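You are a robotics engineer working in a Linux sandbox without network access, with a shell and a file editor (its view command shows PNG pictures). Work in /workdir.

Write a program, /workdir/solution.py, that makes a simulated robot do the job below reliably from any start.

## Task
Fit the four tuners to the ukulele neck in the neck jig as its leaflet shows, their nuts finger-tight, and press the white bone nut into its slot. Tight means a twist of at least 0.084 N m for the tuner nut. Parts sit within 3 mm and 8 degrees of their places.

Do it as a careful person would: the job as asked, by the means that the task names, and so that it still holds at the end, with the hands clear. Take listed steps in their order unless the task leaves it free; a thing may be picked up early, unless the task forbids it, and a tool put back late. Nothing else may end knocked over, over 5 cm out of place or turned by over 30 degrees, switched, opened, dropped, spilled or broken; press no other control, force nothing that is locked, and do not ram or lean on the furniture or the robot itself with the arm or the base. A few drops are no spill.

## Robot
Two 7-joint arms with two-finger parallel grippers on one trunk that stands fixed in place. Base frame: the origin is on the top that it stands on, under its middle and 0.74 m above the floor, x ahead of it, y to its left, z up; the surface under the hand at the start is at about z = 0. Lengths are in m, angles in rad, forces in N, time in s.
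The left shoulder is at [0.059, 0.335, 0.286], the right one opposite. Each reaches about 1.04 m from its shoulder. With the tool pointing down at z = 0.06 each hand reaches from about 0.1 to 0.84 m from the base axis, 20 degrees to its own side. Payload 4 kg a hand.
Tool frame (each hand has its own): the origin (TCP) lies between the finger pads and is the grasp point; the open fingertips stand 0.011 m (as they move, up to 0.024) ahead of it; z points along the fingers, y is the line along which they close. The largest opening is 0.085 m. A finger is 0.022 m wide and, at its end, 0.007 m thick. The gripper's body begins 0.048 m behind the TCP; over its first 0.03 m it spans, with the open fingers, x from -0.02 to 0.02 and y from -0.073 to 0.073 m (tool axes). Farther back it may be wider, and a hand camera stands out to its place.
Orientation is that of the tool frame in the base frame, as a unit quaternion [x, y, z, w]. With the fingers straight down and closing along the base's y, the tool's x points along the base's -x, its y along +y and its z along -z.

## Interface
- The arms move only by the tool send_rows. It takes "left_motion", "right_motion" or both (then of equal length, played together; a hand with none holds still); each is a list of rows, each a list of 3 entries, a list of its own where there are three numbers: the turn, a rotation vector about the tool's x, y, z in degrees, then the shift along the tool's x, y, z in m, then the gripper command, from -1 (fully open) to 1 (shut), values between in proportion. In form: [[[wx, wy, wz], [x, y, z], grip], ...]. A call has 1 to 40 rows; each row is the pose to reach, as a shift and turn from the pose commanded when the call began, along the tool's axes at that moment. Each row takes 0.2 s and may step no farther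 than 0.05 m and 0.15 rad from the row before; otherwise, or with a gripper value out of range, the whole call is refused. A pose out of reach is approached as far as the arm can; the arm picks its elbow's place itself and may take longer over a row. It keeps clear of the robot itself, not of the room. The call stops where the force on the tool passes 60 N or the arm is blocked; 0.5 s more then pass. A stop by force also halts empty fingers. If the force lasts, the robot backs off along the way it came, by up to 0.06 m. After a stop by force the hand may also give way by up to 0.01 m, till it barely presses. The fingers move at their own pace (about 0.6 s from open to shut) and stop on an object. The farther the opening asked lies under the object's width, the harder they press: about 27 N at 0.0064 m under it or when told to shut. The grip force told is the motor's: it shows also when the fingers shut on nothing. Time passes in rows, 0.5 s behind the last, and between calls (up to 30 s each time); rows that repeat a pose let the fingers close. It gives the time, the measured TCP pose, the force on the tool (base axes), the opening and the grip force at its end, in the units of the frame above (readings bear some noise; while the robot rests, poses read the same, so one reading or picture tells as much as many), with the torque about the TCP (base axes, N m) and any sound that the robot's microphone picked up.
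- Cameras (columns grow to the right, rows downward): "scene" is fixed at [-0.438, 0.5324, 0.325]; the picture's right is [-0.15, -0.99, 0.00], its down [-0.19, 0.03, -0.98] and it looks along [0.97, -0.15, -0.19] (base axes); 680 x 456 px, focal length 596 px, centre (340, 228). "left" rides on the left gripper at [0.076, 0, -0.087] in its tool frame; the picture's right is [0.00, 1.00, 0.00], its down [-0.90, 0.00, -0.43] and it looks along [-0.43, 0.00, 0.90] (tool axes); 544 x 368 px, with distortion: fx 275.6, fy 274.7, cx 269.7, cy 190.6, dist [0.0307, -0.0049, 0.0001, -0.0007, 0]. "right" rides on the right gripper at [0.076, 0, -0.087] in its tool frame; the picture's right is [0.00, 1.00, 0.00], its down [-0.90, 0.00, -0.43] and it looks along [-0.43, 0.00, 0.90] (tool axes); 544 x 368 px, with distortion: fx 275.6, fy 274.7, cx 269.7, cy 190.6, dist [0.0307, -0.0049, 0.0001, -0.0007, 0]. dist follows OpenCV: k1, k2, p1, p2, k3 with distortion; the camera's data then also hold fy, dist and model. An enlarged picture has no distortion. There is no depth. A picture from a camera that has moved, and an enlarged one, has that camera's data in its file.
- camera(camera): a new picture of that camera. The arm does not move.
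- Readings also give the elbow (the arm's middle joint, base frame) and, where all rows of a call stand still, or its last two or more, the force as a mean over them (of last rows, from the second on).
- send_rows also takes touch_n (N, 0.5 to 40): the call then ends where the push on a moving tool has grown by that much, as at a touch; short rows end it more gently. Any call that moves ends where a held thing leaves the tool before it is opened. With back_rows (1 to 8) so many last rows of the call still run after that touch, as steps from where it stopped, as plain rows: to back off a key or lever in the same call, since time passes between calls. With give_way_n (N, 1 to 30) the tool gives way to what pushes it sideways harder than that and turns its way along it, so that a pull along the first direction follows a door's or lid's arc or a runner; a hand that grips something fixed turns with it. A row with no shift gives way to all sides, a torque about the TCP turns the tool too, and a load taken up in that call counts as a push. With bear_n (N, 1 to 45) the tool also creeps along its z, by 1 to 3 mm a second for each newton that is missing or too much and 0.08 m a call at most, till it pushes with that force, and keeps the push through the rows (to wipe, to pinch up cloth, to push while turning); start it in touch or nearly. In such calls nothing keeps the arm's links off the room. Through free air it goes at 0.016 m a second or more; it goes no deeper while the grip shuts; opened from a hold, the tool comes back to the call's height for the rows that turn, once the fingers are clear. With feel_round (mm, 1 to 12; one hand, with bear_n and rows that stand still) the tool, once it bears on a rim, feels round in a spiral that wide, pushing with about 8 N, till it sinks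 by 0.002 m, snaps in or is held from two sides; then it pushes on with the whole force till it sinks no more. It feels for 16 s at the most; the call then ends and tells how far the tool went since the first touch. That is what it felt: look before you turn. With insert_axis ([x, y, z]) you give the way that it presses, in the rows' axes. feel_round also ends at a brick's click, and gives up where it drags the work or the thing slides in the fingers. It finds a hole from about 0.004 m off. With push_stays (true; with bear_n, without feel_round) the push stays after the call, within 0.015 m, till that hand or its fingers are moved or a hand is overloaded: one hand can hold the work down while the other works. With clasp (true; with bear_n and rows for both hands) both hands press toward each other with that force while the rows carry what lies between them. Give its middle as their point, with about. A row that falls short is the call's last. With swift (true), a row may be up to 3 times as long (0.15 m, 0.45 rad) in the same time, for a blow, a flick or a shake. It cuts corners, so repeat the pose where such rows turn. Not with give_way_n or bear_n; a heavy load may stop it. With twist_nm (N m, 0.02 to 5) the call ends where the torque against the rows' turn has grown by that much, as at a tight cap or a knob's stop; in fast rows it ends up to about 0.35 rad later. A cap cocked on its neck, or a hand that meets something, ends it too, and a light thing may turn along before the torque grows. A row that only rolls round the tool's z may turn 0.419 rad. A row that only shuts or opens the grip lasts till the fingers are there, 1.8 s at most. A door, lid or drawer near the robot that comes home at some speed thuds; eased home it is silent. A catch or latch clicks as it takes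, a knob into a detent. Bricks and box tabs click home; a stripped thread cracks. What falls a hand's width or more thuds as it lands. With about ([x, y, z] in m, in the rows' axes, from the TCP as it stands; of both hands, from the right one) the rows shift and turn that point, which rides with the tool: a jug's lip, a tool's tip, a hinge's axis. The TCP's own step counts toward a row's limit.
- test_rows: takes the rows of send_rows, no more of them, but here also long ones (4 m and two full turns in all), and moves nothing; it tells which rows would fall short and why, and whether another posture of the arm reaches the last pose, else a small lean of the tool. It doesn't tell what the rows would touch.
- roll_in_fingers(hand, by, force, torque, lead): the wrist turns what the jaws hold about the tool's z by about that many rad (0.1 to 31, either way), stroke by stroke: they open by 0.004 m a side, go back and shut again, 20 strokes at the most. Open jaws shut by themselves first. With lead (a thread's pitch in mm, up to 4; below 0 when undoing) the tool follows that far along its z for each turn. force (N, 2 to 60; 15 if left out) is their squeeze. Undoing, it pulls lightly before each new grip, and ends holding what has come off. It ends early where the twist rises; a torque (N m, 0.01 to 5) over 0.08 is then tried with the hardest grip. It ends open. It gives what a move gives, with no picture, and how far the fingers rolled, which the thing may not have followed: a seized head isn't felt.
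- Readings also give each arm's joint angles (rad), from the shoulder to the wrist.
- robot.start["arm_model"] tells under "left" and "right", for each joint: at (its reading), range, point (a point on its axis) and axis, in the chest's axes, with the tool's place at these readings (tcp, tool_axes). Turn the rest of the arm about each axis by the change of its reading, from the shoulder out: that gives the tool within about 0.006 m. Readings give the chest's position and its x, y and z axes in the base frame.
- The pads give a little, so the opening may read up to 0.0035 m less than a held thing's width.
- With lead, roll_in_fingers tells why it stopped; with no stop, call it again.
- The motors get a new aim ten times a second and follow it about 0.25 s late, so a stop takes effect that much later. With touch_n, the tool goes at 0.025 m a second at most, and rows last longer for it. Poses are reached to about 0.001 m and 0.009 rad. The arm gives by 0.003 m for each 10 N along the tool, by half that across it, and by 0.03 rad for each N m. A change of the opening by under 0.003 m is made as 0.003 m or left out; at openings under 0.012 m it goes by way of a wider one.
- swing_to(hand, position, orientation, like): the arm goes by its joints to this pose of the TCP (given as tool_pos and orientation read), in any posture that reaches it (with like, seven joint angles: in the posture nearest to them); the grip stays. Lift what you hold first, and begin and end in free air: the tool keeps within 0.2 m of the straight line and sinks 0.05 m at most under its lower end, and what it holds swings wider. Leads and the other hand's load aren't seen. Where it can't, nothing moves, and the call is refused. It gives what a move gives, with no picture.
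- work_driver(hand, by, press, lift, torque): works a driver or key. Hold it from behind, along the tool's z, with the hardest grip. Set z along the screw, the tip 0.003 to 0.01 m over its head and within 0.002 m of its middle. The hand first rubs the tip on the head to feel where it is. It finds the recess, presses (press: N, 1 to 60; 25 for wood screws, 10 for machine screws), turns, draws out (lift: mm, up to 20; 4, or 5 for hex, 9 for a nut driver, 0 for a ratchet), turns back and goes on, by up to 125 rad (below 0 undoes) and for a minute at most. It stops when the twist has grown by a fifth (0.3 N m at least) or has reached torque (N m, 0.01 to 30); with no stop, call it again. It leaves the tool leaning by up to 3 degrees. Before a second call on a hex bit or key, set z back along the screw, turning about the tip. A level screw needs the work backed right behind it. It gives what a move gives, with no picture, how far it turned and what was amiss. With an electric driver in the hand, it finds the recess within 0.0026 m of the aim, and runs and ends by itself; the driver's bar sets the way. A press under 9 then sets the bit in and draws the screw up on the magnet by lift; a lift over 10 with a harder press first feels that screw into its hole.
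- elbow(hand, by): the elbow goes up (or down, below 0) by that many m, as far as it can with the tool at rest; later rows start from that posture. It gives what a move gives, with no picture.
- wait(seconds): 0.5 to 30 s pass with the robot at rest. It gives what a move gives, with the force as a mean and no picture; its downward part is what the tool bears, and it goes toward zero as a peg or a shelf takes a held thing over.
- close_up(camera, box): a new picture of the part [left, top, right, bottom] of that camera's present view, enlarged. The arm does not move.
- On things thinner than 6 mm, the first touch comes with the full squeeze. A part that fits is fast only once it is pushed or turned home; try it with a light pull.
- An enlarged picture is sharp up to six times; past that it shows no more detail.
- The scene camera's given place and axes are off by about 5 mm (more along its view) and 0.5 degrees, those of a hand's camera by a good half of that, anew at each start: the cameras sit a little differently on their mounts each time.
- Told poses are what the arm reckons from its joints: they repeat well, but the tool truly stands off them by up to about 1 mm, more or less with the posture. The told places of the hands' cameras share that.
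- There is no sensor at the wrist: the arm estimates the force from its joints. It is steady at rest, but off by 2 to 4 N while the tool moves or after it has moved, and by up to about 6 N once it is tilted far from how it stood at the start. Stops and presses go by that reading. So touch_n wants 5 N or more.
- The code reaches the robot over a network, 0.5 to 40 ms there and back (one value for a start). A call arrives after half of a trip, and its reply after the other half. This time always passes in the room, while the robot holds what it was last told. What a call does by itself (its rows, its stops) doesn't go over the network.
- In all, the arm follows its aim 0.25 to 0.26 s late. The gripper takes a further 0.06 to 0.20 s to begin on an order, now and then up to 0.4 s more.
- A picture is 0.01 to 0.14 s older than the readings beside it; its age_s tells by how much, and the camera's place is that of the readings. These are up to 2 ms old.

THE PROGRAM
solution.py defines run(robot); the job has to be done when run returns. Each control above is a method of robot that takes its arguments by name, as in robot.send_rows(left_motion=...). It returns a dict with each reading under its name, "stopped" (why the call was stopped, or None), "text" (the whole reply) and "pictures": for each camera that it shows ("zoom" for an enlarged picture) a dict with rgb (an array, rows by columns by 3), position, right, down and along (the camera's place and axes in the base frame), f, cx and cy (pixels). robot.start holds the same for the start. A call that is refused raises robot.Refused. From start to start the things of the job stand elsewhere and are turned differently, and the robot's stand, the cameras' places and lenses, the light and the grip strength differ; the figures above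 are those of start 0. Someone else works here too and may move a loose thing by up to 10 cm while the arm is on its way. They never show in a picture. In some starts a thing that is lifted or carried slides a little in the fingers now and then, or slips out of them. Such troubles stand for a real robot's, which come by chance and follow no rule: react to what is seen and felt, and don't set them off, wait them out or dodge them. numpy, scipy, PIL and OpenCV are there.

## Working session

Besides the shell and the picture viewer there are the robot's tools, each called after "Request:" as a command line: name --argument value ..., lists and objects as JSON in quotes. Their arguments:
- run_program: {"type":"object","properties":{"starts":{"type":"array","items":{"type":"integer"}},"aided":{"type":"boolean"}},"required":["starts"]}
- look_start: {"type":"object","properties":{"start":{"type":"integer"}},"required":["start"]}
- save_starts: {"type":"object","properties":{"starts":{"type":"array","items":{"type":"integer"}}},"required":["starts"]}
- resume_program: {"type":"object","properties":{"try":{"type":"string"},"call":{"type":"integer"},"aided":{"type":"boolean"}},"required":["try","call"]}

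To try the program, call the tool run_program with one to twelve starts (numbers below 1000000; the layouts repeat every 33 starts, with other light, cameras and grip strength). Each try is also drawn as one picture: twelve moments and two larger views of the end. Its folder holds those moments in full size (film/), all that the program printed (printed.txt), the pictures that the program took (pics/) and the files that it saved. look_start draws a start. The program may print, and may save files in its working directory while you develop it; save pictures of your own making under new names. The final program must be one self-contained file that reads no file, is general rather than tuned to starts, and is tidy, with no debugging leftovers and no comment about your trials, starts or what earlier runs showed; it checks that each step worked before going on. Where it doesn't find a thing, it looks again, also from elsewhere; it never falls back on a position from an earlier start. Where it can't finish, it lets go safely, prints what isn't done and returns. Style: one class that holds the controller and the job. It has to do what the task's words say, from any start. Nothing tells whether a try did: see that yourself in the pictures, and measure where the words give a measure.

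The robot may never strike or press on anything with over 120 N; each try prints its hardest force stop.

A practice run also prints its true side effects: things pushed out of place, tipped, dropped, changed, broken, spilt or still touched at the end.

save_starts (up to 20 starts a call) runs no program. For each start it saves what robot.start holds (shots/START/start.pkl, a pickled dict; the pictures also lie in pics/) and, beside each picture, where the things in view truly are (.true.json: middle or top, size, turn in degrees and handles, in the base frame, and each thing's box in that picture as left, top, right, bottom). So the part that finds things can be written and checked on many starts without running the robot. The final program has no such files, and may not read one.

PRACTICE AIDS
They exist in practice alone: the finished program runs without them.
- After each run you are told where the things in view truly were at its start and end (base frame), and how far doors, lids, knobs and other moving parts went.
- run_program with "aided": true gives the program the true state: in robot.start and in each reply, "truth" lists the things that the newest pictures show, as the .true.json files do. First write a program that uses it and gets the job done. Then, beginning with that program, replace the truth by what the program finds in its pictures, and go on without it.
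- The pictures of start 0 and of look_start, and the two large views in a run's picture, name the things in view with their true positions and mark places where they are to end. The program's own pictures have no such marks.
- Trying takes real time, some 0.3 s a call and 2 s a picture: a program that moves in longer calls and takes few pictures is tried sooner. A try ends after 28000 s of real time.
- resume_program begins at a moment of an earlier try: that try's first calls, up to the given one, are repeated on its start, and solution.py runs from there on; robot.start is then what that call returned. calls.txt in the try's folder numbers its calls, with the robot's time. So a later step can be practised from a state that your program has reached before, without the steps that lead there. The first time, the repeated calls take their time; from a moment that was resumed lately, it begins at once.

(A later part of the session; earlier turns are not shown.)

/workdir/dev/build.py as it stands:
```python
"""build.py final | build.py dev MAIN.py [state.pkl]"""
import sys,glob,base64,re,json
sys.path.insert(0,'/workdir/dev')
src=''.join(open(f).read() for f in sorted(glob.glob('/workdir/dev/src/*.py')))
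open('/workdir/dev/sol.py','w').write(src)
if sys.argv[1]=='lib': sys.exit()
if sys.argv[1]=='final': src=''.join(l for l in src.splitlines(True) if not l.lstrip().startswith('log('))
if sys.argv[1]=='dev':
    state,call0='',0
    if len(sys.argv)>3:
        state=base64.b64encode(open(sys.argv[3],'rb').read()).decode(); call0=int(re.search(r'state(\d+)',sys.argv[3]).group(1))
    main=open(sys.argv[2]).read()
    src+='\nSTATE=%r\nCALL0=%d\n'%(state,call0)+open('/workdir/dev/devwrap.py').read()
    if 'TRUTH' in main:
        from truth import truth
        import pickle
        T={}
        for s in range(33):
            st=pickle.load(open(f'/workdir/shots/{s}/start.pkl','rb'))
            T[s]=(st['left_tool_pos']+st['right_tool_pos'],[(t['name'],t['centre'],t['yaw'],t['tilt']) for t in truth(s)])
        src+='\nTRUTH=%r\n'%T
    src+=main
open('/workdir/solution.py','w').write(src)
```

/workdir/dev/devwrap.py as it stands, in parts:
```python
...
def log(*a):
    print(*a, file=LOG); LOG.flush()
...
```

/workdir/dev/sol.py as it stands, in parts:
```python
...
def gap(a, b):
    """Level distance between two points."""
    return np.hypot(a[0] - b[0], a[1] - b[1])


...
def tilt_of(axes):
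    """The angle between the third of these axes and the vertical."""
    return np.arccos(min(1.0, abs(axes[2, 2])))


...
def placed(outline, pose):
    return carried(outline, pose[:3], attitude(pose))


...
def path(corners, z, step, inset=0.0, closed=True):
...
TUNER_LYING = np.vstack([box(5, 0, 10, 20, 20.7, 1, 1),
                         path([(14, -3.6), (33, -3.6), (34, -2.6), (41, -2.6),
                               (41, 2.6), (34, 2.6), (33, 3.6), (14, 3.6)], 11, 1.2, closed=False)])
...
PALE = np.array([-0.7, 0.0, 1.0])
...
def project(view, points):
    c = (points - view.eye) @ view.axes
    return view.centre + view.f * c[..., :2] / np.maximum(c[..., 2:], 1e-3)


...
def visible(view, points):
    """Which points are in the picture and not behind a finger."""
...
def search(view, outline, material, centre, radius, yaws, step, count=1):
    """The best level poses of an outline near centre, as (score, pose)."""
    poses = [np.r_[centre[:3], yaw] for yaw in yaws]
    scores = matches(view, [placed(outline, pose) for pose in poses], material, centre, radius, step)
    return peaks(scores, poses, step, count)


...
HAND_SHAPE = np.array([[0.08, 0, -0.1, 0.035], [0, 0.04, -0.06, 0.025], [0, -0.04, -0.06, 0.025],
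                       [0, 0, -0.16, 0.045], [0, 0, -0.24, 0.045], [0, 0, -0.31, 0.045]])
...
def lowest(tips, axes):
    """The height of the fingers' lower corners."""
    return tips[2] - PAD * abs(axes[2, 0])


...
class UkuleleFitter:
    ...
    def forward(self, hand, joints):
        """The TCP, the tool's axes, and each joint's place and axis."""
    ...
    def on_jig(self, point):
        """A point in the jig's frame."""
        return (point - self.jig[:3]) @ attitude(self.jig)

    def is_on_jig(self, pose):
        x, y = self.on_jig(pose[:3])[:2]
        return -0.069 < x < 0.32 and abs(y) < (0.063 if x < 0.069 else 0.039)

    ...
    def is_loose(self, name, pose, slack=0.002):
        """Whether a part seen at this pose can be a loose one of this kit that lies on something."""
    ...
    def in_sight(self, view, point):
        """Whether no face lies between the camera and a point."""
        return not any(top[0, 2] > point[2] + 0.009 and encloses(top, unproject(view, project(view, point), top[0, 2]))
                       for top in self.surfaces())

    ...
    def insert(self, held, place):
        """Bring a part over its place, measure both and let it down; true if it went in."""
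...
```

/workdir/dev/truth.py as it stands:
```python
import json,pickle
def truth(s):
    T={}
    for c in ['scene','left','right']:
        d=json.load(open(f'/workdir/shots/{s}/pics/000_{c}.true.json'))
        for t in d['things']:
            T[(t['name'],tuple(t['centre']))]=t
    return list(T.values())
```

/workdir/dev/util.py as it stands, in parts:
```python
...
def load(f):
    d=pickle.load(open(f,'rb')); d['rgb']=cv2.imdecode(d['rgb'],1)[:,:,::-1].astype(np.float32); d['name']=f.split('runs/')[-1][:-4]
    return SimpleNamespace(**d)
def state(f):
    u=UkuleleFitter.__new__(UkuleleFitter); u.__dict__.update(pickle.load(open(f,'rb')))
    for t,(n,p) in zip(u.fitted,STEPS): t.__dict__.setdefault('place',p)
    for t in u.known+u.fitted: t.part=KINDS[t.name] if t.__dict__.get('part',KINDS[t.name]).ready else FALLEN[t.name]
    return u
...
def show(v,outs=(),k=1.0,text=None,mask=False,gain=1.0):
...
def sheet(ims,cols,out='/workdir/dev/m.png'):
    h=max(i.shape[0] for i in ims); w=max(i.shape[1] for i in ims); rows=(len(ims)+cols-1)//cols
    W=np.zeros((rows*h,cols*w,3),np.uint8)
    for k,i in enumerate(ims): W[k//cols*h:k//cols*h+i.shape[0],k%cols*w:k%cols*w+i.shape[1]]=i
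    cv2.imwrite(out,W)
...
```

```bash
cd /workdir; awk '/== state 170 /,/== state 258 /' runs/033_start66/log.txt | sed -E 's/ q\[[^]]*\]//; s/ T\[[^]]*\]//' | grep -vE "picture v.*pinpoint" | cut -c1-170 | sed -n 12,75p; python3 dev/util.py 4 0.6 runs/033_start66/v0{186,191,205,212,241,274,307,340}_* 2>&1 | tail -1; ls runs/033_start66 | grep -E "insert|shows" | sed -n 15,40p | tr '\n' ' '
```

```text
#180 t337.6 send_ l n1  p[0.5222, 0.2272, 0.0366] F[0.9, -0.1, 0.1] T w0.0159 f11 
#181 t338.4 send_ l n1  p[0.5221, 0.2272, 0.0412] F[-1.6, 0.1, -1.6] T w0.0159 f11 
#182 t339.3 send_ l n1  p[0.5221, 0.2273, 0.0412] F[-1.6, 0.0, -1.6] T w0.0159 f38 
#183 t340.7 send_ l n4  p[0.5219, 0.2273, 0.0921] F[-0.9, -1.8, -0.4] T w0.0159 f38 
grasped True
#184 t342.9 swing l n0  p[0.6397, 0.4411, 0.0916] F[0.9, -0.7, -1.2] T w0.0159 f38 
#185 t343.7 send_ l n1  p[0.64, 0.4407, 0.1029] F[0.2, -1.4, -0.1] T w0.0159 f38 
#186 picture v0186_insert
held washer 0.84 [  0.5118   0.061    0.0518   1.4862 -14.3      0.    ]
mark 0.56 [ 0.712  -0.2129 -0.006   0.    ]
#187 t345.0 send_ l n3  p[0.6399, 0.4407, 0.0806] F[0.8, -0.1, 0.6] T w0.0159 f38 
#188 t347.9 send_ l n12 {'touch_n': 7.0} p[0.6407, 0.4408, 0.0601] F[-0.9, -1.3, 6.8] w0.0159 f38 
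short washer [ 0.6275 -0.3345 -0.2431]
#189 t349.3 send_ l n1  p[0.6407, 0.4406, 0.0601] F[0.8, -0.8, 1.2] T w0.0243 f0 
#190 t350.0 send_ l n1  p[0.6399, 0.4412, 0.0889] F[-1.0, -1.7, -0.2] T w0.0243 f0 
#191 picture v0191_shows
shows 0.81 2.3
== state 191 before washer (24, 20)
#192 t352.3 send_ l n1  p[0.6404, 0.4409, 0.0892] F[-0.2, -0.7, -0.5] T w0.0699 f0 
#193 t353.0 send_ l n1  p[0.6405, 0.441, 0.0925] F[0.3, 0.6, -1.1] T w0.0699 f0 
#194 t357.9 swing l n0  p[0.5616, 0.2594, 0.0921] F[0.8, 0.5, 0.4] T w0.0699 f0 
#196 t359.2 send_ l n3  p[0.4837, 0.2391, 0.0922] F[-0.7, -1.4, 1.0] T w0.0699 f0 
#198 t360.4 send_ l n3  p[0.5615, 0.2595, 0.0922] F[-0.8, -1.9, 2.0] T w0.0699 f0 
washer 0.84 [ 0.553   0.2573  0.0122  0.     -0.399   0.8422]
pinpoint washer True [0.5534 0.2577 0.012  0.    ] [ 0.5532  0.2573  0.0124  0.     -0.399   0.8422] 
grasp left washer [0.5645 0.261  0.0332] z axis [-0.1426 -0.0446 -0.9888] offset [-8.6969  0.1117 22.3734]
#199 t364.8 send_ l n2  p[0.5638, 0.2606, 0.0869] F[0.3, 0.2, 0.8] T w0.0249 f0 
#200 t368.1 send_ l n14 {'touch_n': 7.0} p[0.5639, 0.2608, 0.0326] F[0.3, 0.4, 1.0] w0.0249 f0 
#201 t369.1 send_ l n1  p[0.5639, 0.2608, 0.0325] F[0.3, 0.4, 1.1] T w0.0189 f0 
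#202 t370.0 send_ l n1  p[0.5639, 0.2608, 0.0324] F[0.3, 0.4, 1.0] T w0.0147 f6 
#203 t370.8 send_ l n1  p[0.5649, 0.2608, 0.0376] F[0.1, -1.1, 0.7] T w0.0147 f6 
#204 t371.7 send_ l n1  p[0.565, 0.2608, 0.0377] F[0.1, -1.1, 0.7] T w0.0147 f33 
#205 t373.0 send_ l n4  p[0.5648, 0.2615, 0.0918] F[-1.4, 0.2, 0.8] T w0.0147 f34 
grasped True
#206 t378.4 swing l n0  p[0.6021, 0.4669, 0.0917] F[0.5, -3.5, -2.0] T w0.0147 f32 
#207 t379.4 send_ l n2  p[0.5727, 0.4598, 0.1014] F[0.9, -2.5, -1.9] T w0.0147 f33 
#208 picture v0208_insert
held washer 0.75 [ 0.0005 -0.1108 -0.0211 -0.083  -2.7403 -0.    ]
mark 0.3 [2.1273 1.068  0.0065 0.    ]
#209 t380.9 send_ l n4  p[0.6032, 0.4682, 0.0827] F[-3.3, -3.2, 6.6] T w0.0147 f33 
#210 t382.4 send_ l n13 {'touch_n': 7.0} p[0.6036, 0.4684, 0.0829] F[0.9, -2.7, 2.8] w0.0147 f33 stopped in row 5 (left hand): the force on the tool changed by as much as
short washer [ 1.3232  1.3571 21.9094]
#211 t386.8 send_ l n4 {'bear_n': 8, 'feel_round': 3} p[0.6153, 0.4734, 0.081] F[0.6, -3.7, 2.4] w0.0147 f33 the left tool went since the first touch: [0.0113, 0.0051, -0
felt [13.0232  6.3571 20.0094]
#212 t387.5 send_ l n1  p[0.6154, 0.4731, 0.0847] F[0.0, -2.8, -1.0] T w0.0147 f33 
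#213 t388.7 send_ l n3  p[0.6156, 0.4732, 0.1051] F[0.2, -2.8, -2.0] T w0.0147 f33 
#214 t389.8 send_ l n3  p[0.5727, 0.4587, 0.1017] F[0.9, -2.4, -0.9] T w0.0147 f33 
#215 picture v0215_insert
held washer 0.7 [ -0.203   -0.0488   0.1347  -0.1619 -17.6084  -0.    ]
mark 0.11 [ 0.6574 -0.4225  0.0016 -0.    ]
#216 t391.3 send_ l n4  p[0.6026, 0.4673, 0.0808] F[-1.7, -0.5, 2.5] T w0.0147 f33 
#217 t392.7 send_ l n11 {'touch_n': 7.0} p[0.6027, 0.4671, 0.0803] F[-1.3, -1.6, 1.1] w0.0147 f33 stopped in row 4 (left hand): the force on the tool changed by as much a
short washer [ 0.7248  0.1873 19.4731]
#218 t396.8 send_ l n4 {'bear_n': 8, 'feel_round': 3} p[0.6137, 0.4705, 0.0787] F[-1.2, -3.5, -0.8] w0.0147 f33 the left tool went since the first touch: [0.0093, 0.0034,
felt [11.7248  3.5873 17.8731]
#219 t397.6 send_ l n1  p[0.6132, 0.4704, 0.082] F[-1.3, -2.6, -0.4] T w0.0147 f33 
#220 t398.7 send_ l n3  p[0.6133, 0.4703, 0.106] F[1.0, -3.7, -2.0] T w0.0147 f34 
PUT BACK washer
#221 t404.0 swing l n0  p[0.5645, 0.2606, 0.0922] F[1.2, 1.7, 0.8] T w0.0147 f33 
#222 t404.8 send_ l n1  p[0.5647, 0.2611, 0.0919] F[0.8, 1.0, 0.5] T w0.0147 f33 
#223 t408.3 send_ l n15 {'touch_n': 14.0} p[0.5645, 0.261, 0.0328] F[-2.2, 1.2, 1.7] w0.0147 f33 
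#224 t409.2 send_ l n1  p[0.5645, 0.261, 0.0328] F[-2.3, 1.2, 1.8] T w0.0237 f0 
#225 t410.2 send_ l n2  p[0.5642, 0.2613, 0.0918] F[0.5, 0.2, 0.9] T w0.0237 f0 
== state 225 before washer (24, 20)
FileNotFoundError: [Errno 2] No such file or directory: 'runs/033_start66/v0205_*'
v0186_insert.pkl v0191_shows.pkl v0208_insert.pkl v0215_insert.pkl v0241_insert.pkl v0248_insert.pkl v0274_insert.pkl v0281_insert.pkl v0307_insert.pkl v0314_insert.pkl v0348_insert.pkl v0355_insert.pkl v0381_insert.pkl v0387_shows.pkl v0394_shows.pkl v0433_insert.pkl v0438_shows.pkl v0445_shows.pkl v0611_insert.pkl v0616_shows.pkl v0622_shows.pkl 
```

```bash
cd /workdir; python3 dev/util.py 4 0.6 runs/033_start66/v0{195,197,208,215,241,274,307,348,381,387,394,433}_* 2>&1 | tail -1; grep -E "^(held washer|mark|short washer|felt|pinpoint washer|grasp left washer|shows)" runs/033_start66/log.txt | sed -n 33,100p | cut -c1-140 | sed -E 's/ +/ /g'
```

```text
pinpoint washer True [0.5534 0.2577 0.012 0. ] [ 0.5532 0.2573 0.0124 0. -0.399 0.8422] 
grasp left washer [0.5645 0.261 0.0332] z axis [-0.1426 -0.0446 -0.9888] offset [-8.6969 0.1117 22.3734]
held washer 0.75 [ 0.0005 -0.1108 -0.0211 -0.083 -2.7403 -0. ]
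mark 0.3 [2.1273 1.068 0.0065 0. ]
short washer [ 1.3232 1.3571 21.9094]
felt [13.0232 6.3571 20.0094]
held washer 0.7 [ -0.203 -0.0488 0.1347 -0.1619 -17.6084 -0. ]
mark 0.11 [ 0.6574 -0.4225 0.0016 -0. ]
short washer [ 0.7248 0.1873 19.4731]
felt [11.7248 3.5873 17.8731]
pinpoint washer True [ 0.5532 0.2573 0.0124 0. -0.399 0.8422] [ 0.5537 0.2573 0.0123 0. -0.321 0.8465] 
grasp left washer [0.5623 0.2594 0.0346] z axis [ 0. 0. -1.] offset [-8.779 0.1095 22.2824]
held washer 0.63 [ 1.369 -0.0399 0.0034 0.284 -2.9295 0. ]
mark 0.0 [0. 0. 0. 0.]
short washer [ 1.387 -0.3228 5.7218]
felt [18.987 6.2772 3.2218]
held washer 0.66 [ -0.0968 -0.0997 0.244 0.2292 -27.2361 0. ]
mark 0.0 [-0.0282 0.0588 -0. -0. ]
short washer [ 0.709 0.2315 17.9599]
felt [33.609 9.1315 3.6599]
pinpoint washer True [ 0.5537 0.2573 0.0123 0. -0.321 0.8465] [ 0.5546 0.2577 0.0124 0. -0.228 0.9007] 
grasp left washer [0.5645 0.2589 0.0335] z axis [-0.1486 -0.0162 -0.9888] offset [-6.695 0.1115 22.3753]
held washer 0.72 [ 0.0268 -0.2034 0.1778 -0.2029 -10.3473 -0. ]
mark 0.92 [ 0.4048 -2.8253 0.0077 -0. ]
short washer [-0.0601 0.8159 6.1537]
felt [17.2399 4.6159 3.5537]
held washer 0.66 [-0.1472 -0.0527 0.1874 0.0594 -7.2782 0. ]
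mark 0.07 [ 2.3596 0.9275 0.0083 -0. ]
short washer [-0.0953 0.0841 3.9213]
felt [15.6047 5.1841 3.9213]
pinpoint washer True [ 0.5546 0.2577 0.0124 0. -0.228 0.9007] [ 0.5547 0.2574 0.0122 0. -0.2267 0.8662] 
grasp left washer [0.5634 0.2585 0.0345] z axis [ 0. 0. -1.] offset [-8.7729 0.1086 22.2902]
held washer 0.71 [ 1.2792 -0.1595 0.2899 0.0143 -5.8956 0. ]
mark 0.0 [-0.1554 0.0665 -0.0005 -0. ]
short washer [-0.0491 -0.1268 3.8395]
felt [10.9509 2.1732 3.6395]
held washer 0.74 [ -0.1673 -0.0052 0.204 0.2831 -17.1963 0. ]
mark 0.0 [-0.0972 0.1295 -0.0002 -0. ]
short washer [0.7314 0.0682 4.1482]
felt [13.9314 2.8682 3.6482]
pinpoint washer True [ 0.5547 0.2574 0.0122 0. -0.2267 0.8662] [ 0.5555 0.2577 0.0123 -0. -0.1388 0.9017] 
pinpoint washer True [ 0.5555 0.2577 0.0123 -0. -0.1388 0.9017] [ 0.5553 0.2576 0.0121 -0. -0.1644 0.853 ] 
grasp left washer [0.5636 0.2604 0.0344] z axis [ 0. 0. -1.] offset [-8.7561 -0.1063 22.3108]
held washer 0.59 [ 0.7763 0.116 0.0637 0.4342 -13.1467 0. ]
mark 0.0 [-0.0641 0.1814 -0.0001 0. ]
short washer [ 0.1557 -0.2241 3.915 ]
felt [8.3557 1.8759 3.715 ]
held washer 0.61 [ -0.0845 0.0108 0.0487 0.4725 -19.4658 0. ]
mark 0.0 [-0.0189 0.0002 -0.0001 -0. ]
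short washer [ 0.0266 -0.0527 3.5429]
felt [9.2266 1.4473 3.7429]
pinpoint washer True [ 0.5553 0.2576 0.0121 -0. -0.1644 0.853 ] [ 0.5561 0.2576 0.0119 -0. -0.1842 0.8152] 
grasp left washer [0.5651 0.2585 0.0327] z axis [-0.2945 -0.0244 -0.9553] offset [-2.5036 0.1032 22.5227]
held washer 0.71 [ 0.209 -0.1392 0.0196 -0.6582 2.4713 -0. ]
mark 0.08 [-0.5809 -1.9492 -0.0002 -0. ]
short washer [ 0.2739 -0.1543 3.7384]
felt [3.4739 4.8457 0.0384]
shows 0.98 5.2
shows 0.98 6.9
grasp left washer [0.606 0.4719 0.0625] z axis [ 0.4842 0.1365 -0.8643] offset [-2.7022 -0.036 22.7612]
pinpoint washer True [0.6161 0.4752 0.036 0. ] [0.6157 0.4747 0.036 0. 0. 0. ] 
grasp left washer [0.6175 0.4747 0.0627] z axis [ 0.3429 -0. -0.9394] offset [-10.8429 0. 24.4044]
pinpoint washer True [0.6157 0.4747 0.036 0. 0. 0. ] [ 0.6152 0.4751 0.036 -0. -0. -0. ] 
grasp left washer [0.6146 0.4768 0.0627] z axis [-0.106 0.3261 -0.9394] offset [-10.8429 -0. 24.4044]
held washer 0.76 [ 0.4029 0.0759 -0.1538 -0.0936 -13.0717 -0. ]
mark 0.35 [ 0.3409 0.6223 -0.0004 -0. ]
short washer [ 0.6655 -0.2063 0.1612]
shows 0.68 5.6
```

View /workdir/dev/m.png

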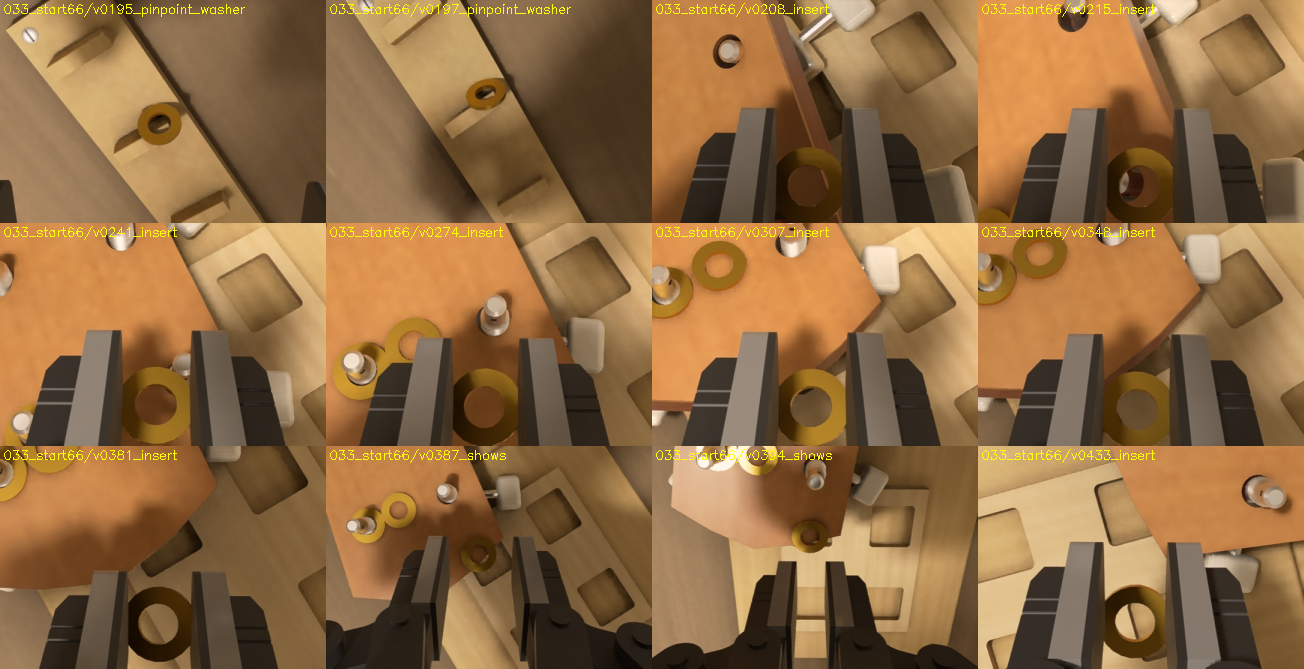

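```bash
cd /workdir; grep -E "^#(193|194|196|205|206|207) " runs/033_start66/log.txt | cut -c1-220; cat > /tmp/t2.py <<'EOF'
import sys; sys.path.insert(0,'/workdir/dev')
from util import *
u=state('/workdir/runs/033_start66/state0191.pkl')
L=open('/workdir/runs/033_start66/log.txt').read()
def q(n): return np.array(eval(re.search(r'#%d t.* q(\[[^]]*\])'%n,L).group(1)))
for a,b in ((193,194),(205,206)):
  for t in np.linspace(0,1,9):
    p,A=u.forward('left',q(a)+t*(q(b)-q(a)))[:2]
    balls=p+HAND_SHAPE[:,:3]@A.T
    print(a,'%.2f'%t,np.round(u.on_jig(p+0.024*A[:,2])*1000),'tilt %.2f'%tilt_of(A),'cam',np.round(u.on_jig(balls[0])*1000),'knuckles',np.round(balls[1:3,2]*1000))
EOF
python3 /tmp/t2.py; python3 dev/util.py 3 0.8 runs/033_start66/v0{186,191,208}_*
```

```text
#193 t353.0 send_ l n1  p[0.6405, 0.441, 0.0925] F[0.3, 0.6, -1.1] T w0.0699 f0 q[-0.21, 0.86, -0.03, 1.24, 0.01, 1.04, 1.05] 
#194 t357.9 swing l n0  p[0.5616, 0.2594, 0.0921] F[0.8, 0.5, 0.4] T w0.0699 f0 q[0.14, 0.7, 0.01, 1.6, -0.01, 0.85, -0.34] 
#196 t359.2 send_ l n3  p[0.4837, 0.2391, 0.0922] F[-0.7, -1.4, 1.0] T w0.0699 f0 q[0.22, 0.57, 0.01, 1.86, -0.01, 0.71, -0.41] 
#205 t373.0 send_ l n4  p[0.5648, 0.2615, 0.0918] F[-1.4, 0.2, 0.8] T w0.0147 f34 q[0.11, 0.78, 0.01, 1.42, -0.07, 1.08, -0.36] 
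#206 t378.4 swing l n0  p[0.6021, 0.4669, 0.0917] F[0.5, -3.5, -2.0] T w0.0147 f32 q[-0.23, 0.67, 0.02, 2.21, 0.02, -0.51, -0.02] 
#207 t379.4 send_ l n2  p[0.5727, 0.4598, 0.1014] F[0.9, -2.5, -1.9] T w0.0147 f33 q[-0.23, 0.62, 0.02, 2.3, 0.02, -0.55, -0.02] 
193 0.00 [ 23. -22.  68.] tilt 0.01 cam [  17. -100.  194.] knuckles [153. 152.]
193 0.12 [  1. -36.  68.] tilt 0.01 cam [   6. -115.  193.] knuckles [152. 152.]
193 0.25 [-22. -48.  67.] tilt 0.01 cam [  -6. -126.  192.] knuckles [152. 151.]
193 0.38 [-44. -59.  67.] tilt 0.01 cam [ -18. -134.  191.] knuckles [151. 151.]
193 0.50 [-68. -68.  66.] tilt 0.01 cam [ -31. -139.  190.] knuckles [151. 150.]
193 0.62 [-91. -76.  66.] tilt 0.01 cam [ -45. -142.  190.] knuckles [150. 150.]
193 0.75 [-114.  -82.   65.] tilt 0.01 cam [ -60. -141.  189.] knuckles [150. 149.]
193 0.88 [-137.  -86.   65.] tilt 0.01 cam [ -76. -139.  188.] knuckles [149. 149.]
193 1.00 [-161.  -90.   65.] tilt 0.01 cam [ -93. -133.  188.] knuckles [148. 149.]
205 0.00 [-162.  -93.   70.] tilt 0.15 cam [ -76. -139.  181.] knuckles [153. 153.]
205 0.12 [-129.  -88.   50.] tilt 0.04 cam [ -53. -125.  171.] knuckles [135. 133.]
205 0.25 [-97. -81.  35.] tilt 0.09 cam [ -33. -108.  165.] knuckles [121. 117.]
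205 0.38 [-68. -70.  27.] tilt 0.20 cam [-16. -89. 164.] knuckles [112. 107.]
205 0.50 [-41. -57.  24.] tilt 0.32 cam [ -3. -68. 167.] knuckles [107. 102.]
205 0.62 [-18. -42.  28.] tilt 0.43 cam [  5. -45. 174.] knuckles [107. 102.]
205 0.75 [  2. -24.  37.] tilt 0.54 cam [  9. -21. 185.] knuckles [111. 107.]
205 0.88 [17. -6. 52.] tilt 0.66 cam [  8.   4. 199.] knuckles [120. 118.]
205 1.00 [28. 14. 73.] tilt 0.77 cam [  3.  29. 217.] knuckles [133. 133.]
```

View /workdir/dev/m.png

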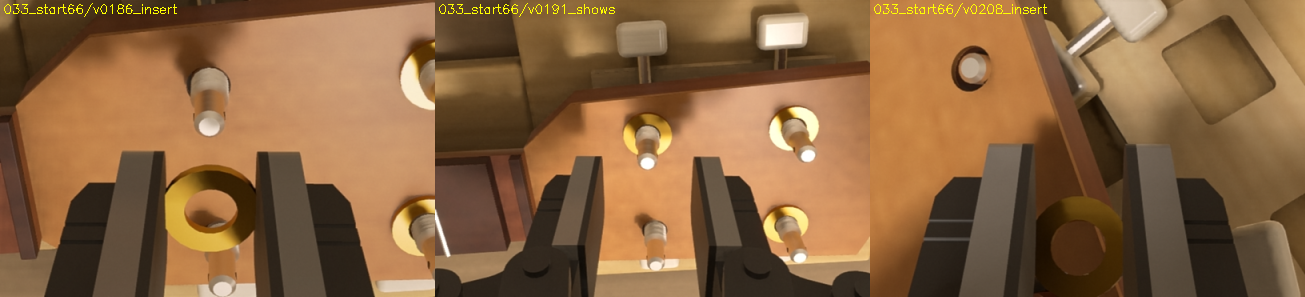

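```bash
cd /workdir; cat > dev/sag.py <<'EOF'
import sys; sys.path.insert(0,'/workdir/dev')
from util import *
allv=[]
for d in sys.argv[1:]:
    u=state(sorted(glob.glob(d+'/state*.pkl'))[0]); last={}; out=[]
    for l in open(d+'/log.txt'):
        m=re.match(r'#(\d+) t\S+ (\S+) ([lr]) .* q(\[[^]]*\])',l)
        if not m: continue
        h={'l':'left','r':'right'}[m.group(3)]; q=np.array(eval(m.group(4)))
        if m.group(2)=='swing' and h in last:
            P=[u.forward(h,last[h]+t*(q-last[h]))[:2] for t in np.linspace(0,1,21)]
            z=np.array([lowest(p+0.024*A[:,2],A) for p,A in P]); k=z.argmin(); sag=min(z[0],z[-1],0.068)-z[k]; allv.append(sag)
            if sag>0.009: out.append('#%s:%.0f%s'%(m.group(1),z[k]*1000,'J' if any(u.is_on_jig(p) and zz<0.056 for (p,A),zz in zip(P,z)) else ''))
        last[h]=q
    print(d[-8:],' '.join(out)[:230])
allv=np.array(allv)*1000; print(len(allv),[(k,int((allv>k).sum())) for k in (2,4,6,8,12,20,30)])
EOF
python3 dev/sag.py runs/033_start* runs/028_start{36,41,44,46,51,54}
```

```text
3_start5 #328:46 #354:50 #385:49J
_start50 #271:46J #297:49J #323:50 #349:51J
_start52 #228:52J #237:53J #346:50J
_start53 
_start62 #214:48 #329:49 #355:50J
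_start64 #253:51J #262:54J
_start66 #206:21J #221:29J #239:20J #254:26J #272:23J #287:32J #305:19J #320:26J #346:23J #361:27J #379:36J #389:52J #396:54J #417:53J #524:51J #581:50
_start67 #235:45J
_start68 #307:51 #365:49J
_start69 #313:57
_start70 #233:51 #259:54 #285:51J #311:51
_start71 #295:47 #321:48J
_start36 #253:56 #307:57
_start41 #261:55
_start44 #238:46 #264:47 #290:51J
_start46 #236:58
_start51 
_start54 #338:48 #366:49J
1213 [(2, 103), (4, 75), (6, 61), (8, 53), (12, 42), (20, 14), (30, 10)]
```

```bash
cd /workdir; grep -E "^#(268|269|270|271) " runs/033_start50/log.txt | cut -c1-200;  grep -E "^#(226|227|228|236|237) " runs/033_start52/log.txt | cut -c1-200; awk '/== state 89 /,/#125 /' runs/033_start53/log.txt | sed -E 's/ q\[[^]]*\]//; s/ T\[[^]]*\]//' | cut -c1-200 | head -60; ls runs/033_start53 | sed -n 28,60p | tr '\n' ' '
```

```text
#268 t704.2 roll_ l n0 {'by': 2.0, 'force': 20, 'torque': 0.13, 'lead': 1.25} p[0.3399, 0.0663, 0.063] F[1.1, -2.6, -1.5] T[0.27, 0.1, -0.22] w0.0211 f0 q[0.19, 0.74, -0.84, 2.04, 0.87, 0.74, 1.79] fi
#269 t704.9 send_ l n1  p[0.3396, 0.0658, 0.0925] F[-1.7, -0.9, -1.8] T w0.0211 f0 q[0.14, 0.69, -0.91, 2.02, 0.8, 0.81, 1.85] 
#270 t706.5 send_ l n1  p[0.3393, 0.0657, 0.092] F[-2.3, -1.2, -1.9] T w0.0701 f0 q[0.14, 0.69, -0.91, 2.02, 0.8, 0.81, 1.85] 
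#271 t709.8 swing l n0  p[0.4617, -0.0949, 0.0914] F[0.2, 0.6, -1.4] T w0.0694 f0 q[0.81, 0.85, -0.01, 1.27, 0.01, 1.02, 2.74] 
#226 t473.0 send_ r n1  p[0.3692, -0.1403, 0.0363] F[-1.0, -0.9, -1.4] T w0.0155 f27 q[0.47, 0.63, 0.04, 2.07, -0.31, 0.54, -0.79] 
#227 t474.3 send_ r n4  p[0.3699, -0.1406, 0.0925] F[-1.3, -0.6, 1.0] T w0.0155 f26 q[0.5, 0.5, 0.09, 2.03, -0.26, 0.7, -0.85] 
#228 t479.7 swing r n0  p[0.2442, 0.0637, 0.0923] F[-3.2, -0.1, 0.7] T w0.0155 f27 q[1.55, 0.67, 0.02, 1.91, 0.82, 0.86, -2.37] 
#236 t488.6 send_ r n1  p[0.2444, 0.065, 0.0918] F[-2.7, 0.5, 0.3] T w0.0700 f0 q[1.58, 0.68, 0.04, 1.92, 0.83, 0.86, -2.4] 
#237 t491.9 swing r n0  p[0.3655, -0.0398, 0.092] F[-0.8, 0.6, -2.0] T w0.0700 f0 q[0.76, 0.55, 0.01, 1.9, -0.01, 0.69, -2.0] 
== state 89 before tuner (24, 20)
#90 t166.7 send_ l n1  p[0.6391, 0.4412, 0.0923] F[1.2, -3.0, 1.6] T w0.0699 f0 
#91 t170.2 swing l n0  p[0.6235, 0.2397, 0.092] F[0.9, -1.6, 0.8] T w0.0699 f0 
#92 picture v0092_pinpoint
forms [0.76, 0.43]
pinpoint tuner True [0.6237 0.2402 0.     2.9322] [0.6252 0.2419 0.     3.0453] 
grasp left tuner [0.6252 0.2419 0.028 ] z axis [ 0.  0. -1.] offset [ 0.      0.     27.9809]
#93 t172.4 send_ l n1  p[0.6248, 0.2421, 0.0868] F[0.8, -2.2, 1.7] T w0.0308 f0 
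#94 t175.9 send_ l n15 {'touch_n': 7.0} p[0.6249, 0.2419, 0.0275] F[-0.4, -1.1, 2.6] w0.0308 f0 
#95 t176.8 send_ l n1  p[0.6248, 0.2419, 0.0275] F[-0.5, -0.7, 2.6] T w0.0220 f27 
#96 t178.3 send_ l n5  p[0.6256, 0.2421, 0.0922] F[-0.8, -1.4, 1.6] T w0.0000 f22 stopped in row 5 (left hand): the held thing left the tool; the commanded pose is now the measured one
#97 t179.2 send_ l n1  p[0.6256, 0.242, 0.0922] F[-0.7, -1.3, 1.5] T w0.0300 f0 
grasped False
#98 t180.6 send_ l n1  p[0.6256, 0.242, 0.0922] F[-0.7, -1.5, 1.4] T w0.0699 f0 
#99 t182.0 swing l n0  p[0.6216, 0.2421, 0.0917] F[-0.9, -1.8, 2.1] T w0.0699 f0 
#100 picture v0100_pinpoint
forms [0.16, 0.22]
pinpoint tuner False [0.6252 0.2419 0.     3.0453] [0.6252 0.2419 0.     3.0453] 
#101 t183.7 send_ l n3  p[0.6219, 0.2418, 0.1704] F[0.6, -1.9, 1.1] T w0.0847 f0 
#102 picture v0102_look_round
LOOKED ROUND nu:0.96(0.486,0.607,0) ne:0.98(0.688,0.342,0) nu:0.93(0.462,0.342,0) wa:0.99(0.473,0.200,12) wa:1.00(0.516,0.232,12) wa:0.95(0.545,0.261,12) wa:0.96(0.573,0.289,12) nu:0.96(0.544,0.190,0)
#103 t196.2 swing l n0  p[0.7289, 0.5604, 0.2951] F[0.1, -0.1, 1.2] T w0.0847 f0 
#104 picture v0104_look_further
#105 picture v0105_look_further
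known nu:0.96(0.486,0.607,0) ne:0.98(0.688,0.342,0) nu:0.93(0.462,0.342,0) wa:0.99(0.473,0.200,12) wa:1.00(0.516,0.232,12) wa:0.95(0.545,0.261,12) wa:0.96(0.573,0.289,12) nu:0.96(0.544,0.190,0) bo:0.9
#106 t213.9 swing l n0  p[0.7226, 0.3972, 0.2954] F[-0.4, -0.9, 1.6] T w0.0847 f0 
#107 picture v0107_look_further
#108 picture v0108_look_further
known nu:0.96(0.486,0.607,0) ne:0.98(0.688,0.342,0) nu:0.93(0.462,0.342,0) wa:0.99(0.473,0.200,12) wa:1.00(0.516,0.232,12) wa:0.95(0.545,0.261,12) wa:0.96(0.573,0.289,12) nu:0.96(0.544,0.190,0) bo:0.9
#109 t239.8 swing l n0  p[0.622, 0.2947, 0.3026] F[0.0, -0.7, 1.5] T w0.0847 f0 
#110 picture v0110_look_further
#111 picture v0111_look_further
known nu:0.96(0.486,0.607,0) ne:0.98(0.688,0.342,0) nu:0.92(0.463,0.343,0) wa:0.99(0.473,0.200,12) wa:1.00(0.516,0.232,12) wa:0.95(0.545,0.261,12) wa:0.96(0.573,0.289,12) nu:0.96(0.544,0.190,0) bo:0.9
#112 t257.2 send_ l n1  p[0.622, 0.2948, 0.3025] F[-0.2, -0.9, 1.5] T w0.0699 f0 
#113 t261.5 swing l n0  p[0.6355, 0.4386, 0.0918] F[0.4, -2.3, 3.2] T w0.0699 f0 
#114 picture v0114_pinpoint
forms [0.41, 0.39]
pinpoint tuner False [0.663  0.4157 0.012  2.5133] [0.663  0.4157 0.012  2.5133] True
#115 t263.7 send_ l n3  p[0.6354, 0.4386, 0.17] F[0.5, -2.9, 1.7] T w0.0847 f0 
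#116 picture v0116_look_round
LOOKED ROUND nu:0.96(0.486,0.607,0) ne:0.94(0.685,0.343,0) nu:0.92(0.463,0.343,0) wa:0.99(0.473,0.200,12) wa:1.00(0.516,0.232,12) wa:0.95(0.545,0.261,12) wa:1.00(0.573,0.289,12) nu:0.96(0.544,0.190,0)
#117 t272.4 swing l n0  p[0.4881, 0.1604, 0.3021] F[-0.4, -2.1, 2.2] T w0.0847 f0 
#118 picture v0118_look_further
#119 picture v0119_look_further
known nu:0.96(0.486,0.607,0) ne:0.94(0.685,0.343,0) nu:0.95(0.461,0.342,0) wa:0.99(0.473,0.200,12) wa:1.00(0.516,0.232,12) wa:1.00(0.544,0.262,12) wa:1.00(0.573,0.289,12) nu:0.97(0.543,0.191,0) bo:0.9
#120 t296.3 swing l n0  p[0.313, 0.297, 0.3023] F[-0.3, -1.8, 1.5] T w0.0847 f0 
#121 picture v0121_look_further
#122 picture v0122_look_further
known nu:0.96(0.486,0.607,0) ne:0.94(0.685,0.343,0) nu:0.95(0.461,0.342,0) wa:0.97(0.471,0.199,12) wa:0.96(0.517,0.232,12) wa:1.00(0.544,0.262,12) wa:1.00(0.573,0.289,12) nu:0.96(0.543,0.190,0) bo:0.9
#123 t312.9 swing l n0  p[0.4172, 0.4007, 0.3025] F[0.0, -2.8, 1.4] T w0.0847 f0 
#124 picture v0124_look_further
#125 picture v0125_look_further
v0049_pinpoint.pkl v0057_pinpoint.pkl v0064_insert.pkl v0069_shows.pkl v0072_pinpoint.pkl v0074_look_round.pkl v0077_pinpoint.pkl v0084_insert.pkl v0089_shows.pkl v0092_pinpoint.pkl v0100_pinpoint.pkl v0102_look_round.pkl v0104_look_further.pkl v0105_look_further.pkl v0107_look_further.pkl v0108_look_further.pkl v0110_look_further.pkl v0111_look_further.pkl v0114_pinpoint.pkl v0116_look_round.pkl v0118_look_further.pkl v0119_look_further.pkl v0121_look_further.pkl v0122_look_further.pkl v0124_look_further.pkl v0125_look_further.pkl v0127_look_further.pkl v0128_look_further.pkl v0130_look_further.pkl v0131_look_further.pkl v0133_look_further.pkl v0134_look_further.pkl v0136_look_further.pkl 
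```

```bash
cd /workdir; python3 dev/util.py 3 0.8 runs/033_start53/v0{100,102,107,110,111,116}_*
```

```text
(no output)
```

View /workdir/dev/m.png

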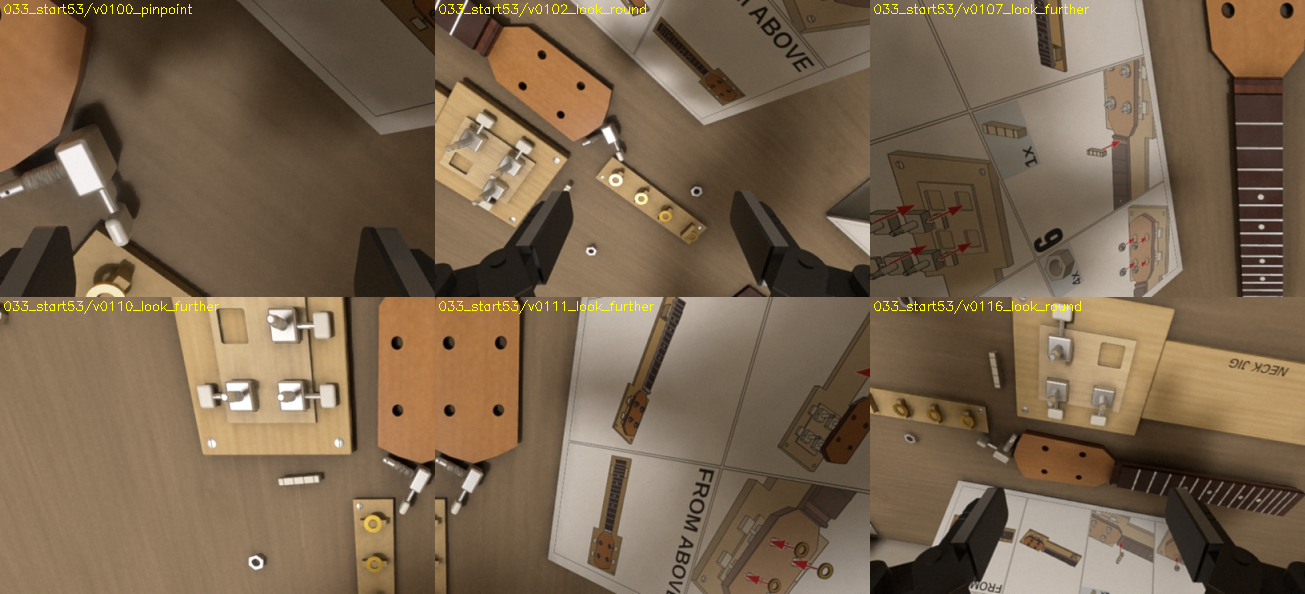

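```bash
cd /workdir; cat > /tmp/t3.py <<'EOF'
import sys; sys.path.insert(0,'/workdir/dev')
from util import *
u=state('/workdir/runs/033_start53/state0089.pkl'); ims=[]
c=np.array([0.615,0.299,0.])
for f in sorted(glob.glob('/workdir/runs/033_start53/v0[12]*look*.pkl'))[:70]:
    v=load(f)
    if not visible(v,c[None])[0]: continue
    r=search(v,TUNER_LYING,PALE,c,0.03,np.radians(np.arange(0,360,12)),0.0012)[0]
    r2=search(v,TUNER_LYING,PALE,c,0.11,np.radians(np.arange(0,360,12)),0.0012,6)
    r2=[x for x in r2 if gap(x[1],r[1])<0.01]
    print(f[-24:],round(r[0],2),r[1],[round(x[0],2) for x in r2],u.is_loose('tuner',r[1]),u.in_sight(v,r[1][:3]))
    if len(ims)<6:
        px=project(v,c).astype(int); im=show(v,[placed(TUNER_LYING,r[1])],k=3); x0,y0=max(0,px[0]*3-200),max(0,px[1]*3-170); ims.append(im[y0:y0+340,x0:x0+400])
sheet(ims,3)
EOF
python3 /tmp/t3.py | cut -c1-140 | head -30
```

```text
t53/v0102_look_round.pkl 0.84 [0.6318 0.2846 0.     1.885 ] [0.81] True True
3/v0110_look_further.pkl 0.92 [0.633  0.2834 0.     1.885 ] [0.89] True True
3/v0111_look_further.pkl 0.86 [0.633  0.2822 0.     1.885 ] [0.84] True True
t53/v0116_look_round.pkl 0.93 [0.6318 0.2834 0.     1.885 ] [0.88] True True
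3/v0125_look_further.pkl 0.94 [0.633  0.2834 0.     1.885 ] [0.9] True True
3/v0134_look_further.pkl 0.92 [0.633  0.2846 0.     1.885 ] [0.92] True True
3/v0157_look_further.pkl 0.91 [0.6318 0.2846 0.     1.885 ] [0.89] True True
3/v0158_look_further.pkl 0.85 [0.633  0.2834 0.     1.885 ] [0.83] True True
3/v0167_look_further.pkl 0.93 [0.633  0.2834 0.     1.885 ] [0.9] True True
3/v0176_look_further.pkl 0.93 [0.6318 0.2834 0.     1.885 ] [0.92] True True
3/v0187_look_further.pkl 0.91 [0.633  0.2834 0.     1.885 ] [0.88] True True
3/v0188_look_further.pkl 0.85 [0.633  0.2822 0.     1.885 ] [0.83] True True
t53/v0193_look_round.pkl 0.93 [0.633  0.2834 0.     1.885 ] [0.88] True True
3/v0202_look_further.pkl 0.94 [0.633  0.2834 0.     1.885 ] [0.91] True True
3/v0211_look_further.pkl 0.93 [0.633  0.2834 0.     1.885 ] [0.92] True True
3/v0222_look_further.pkl 0.91 [0.6318 0.2834 0.     1.885 ] [0.89] True True
```

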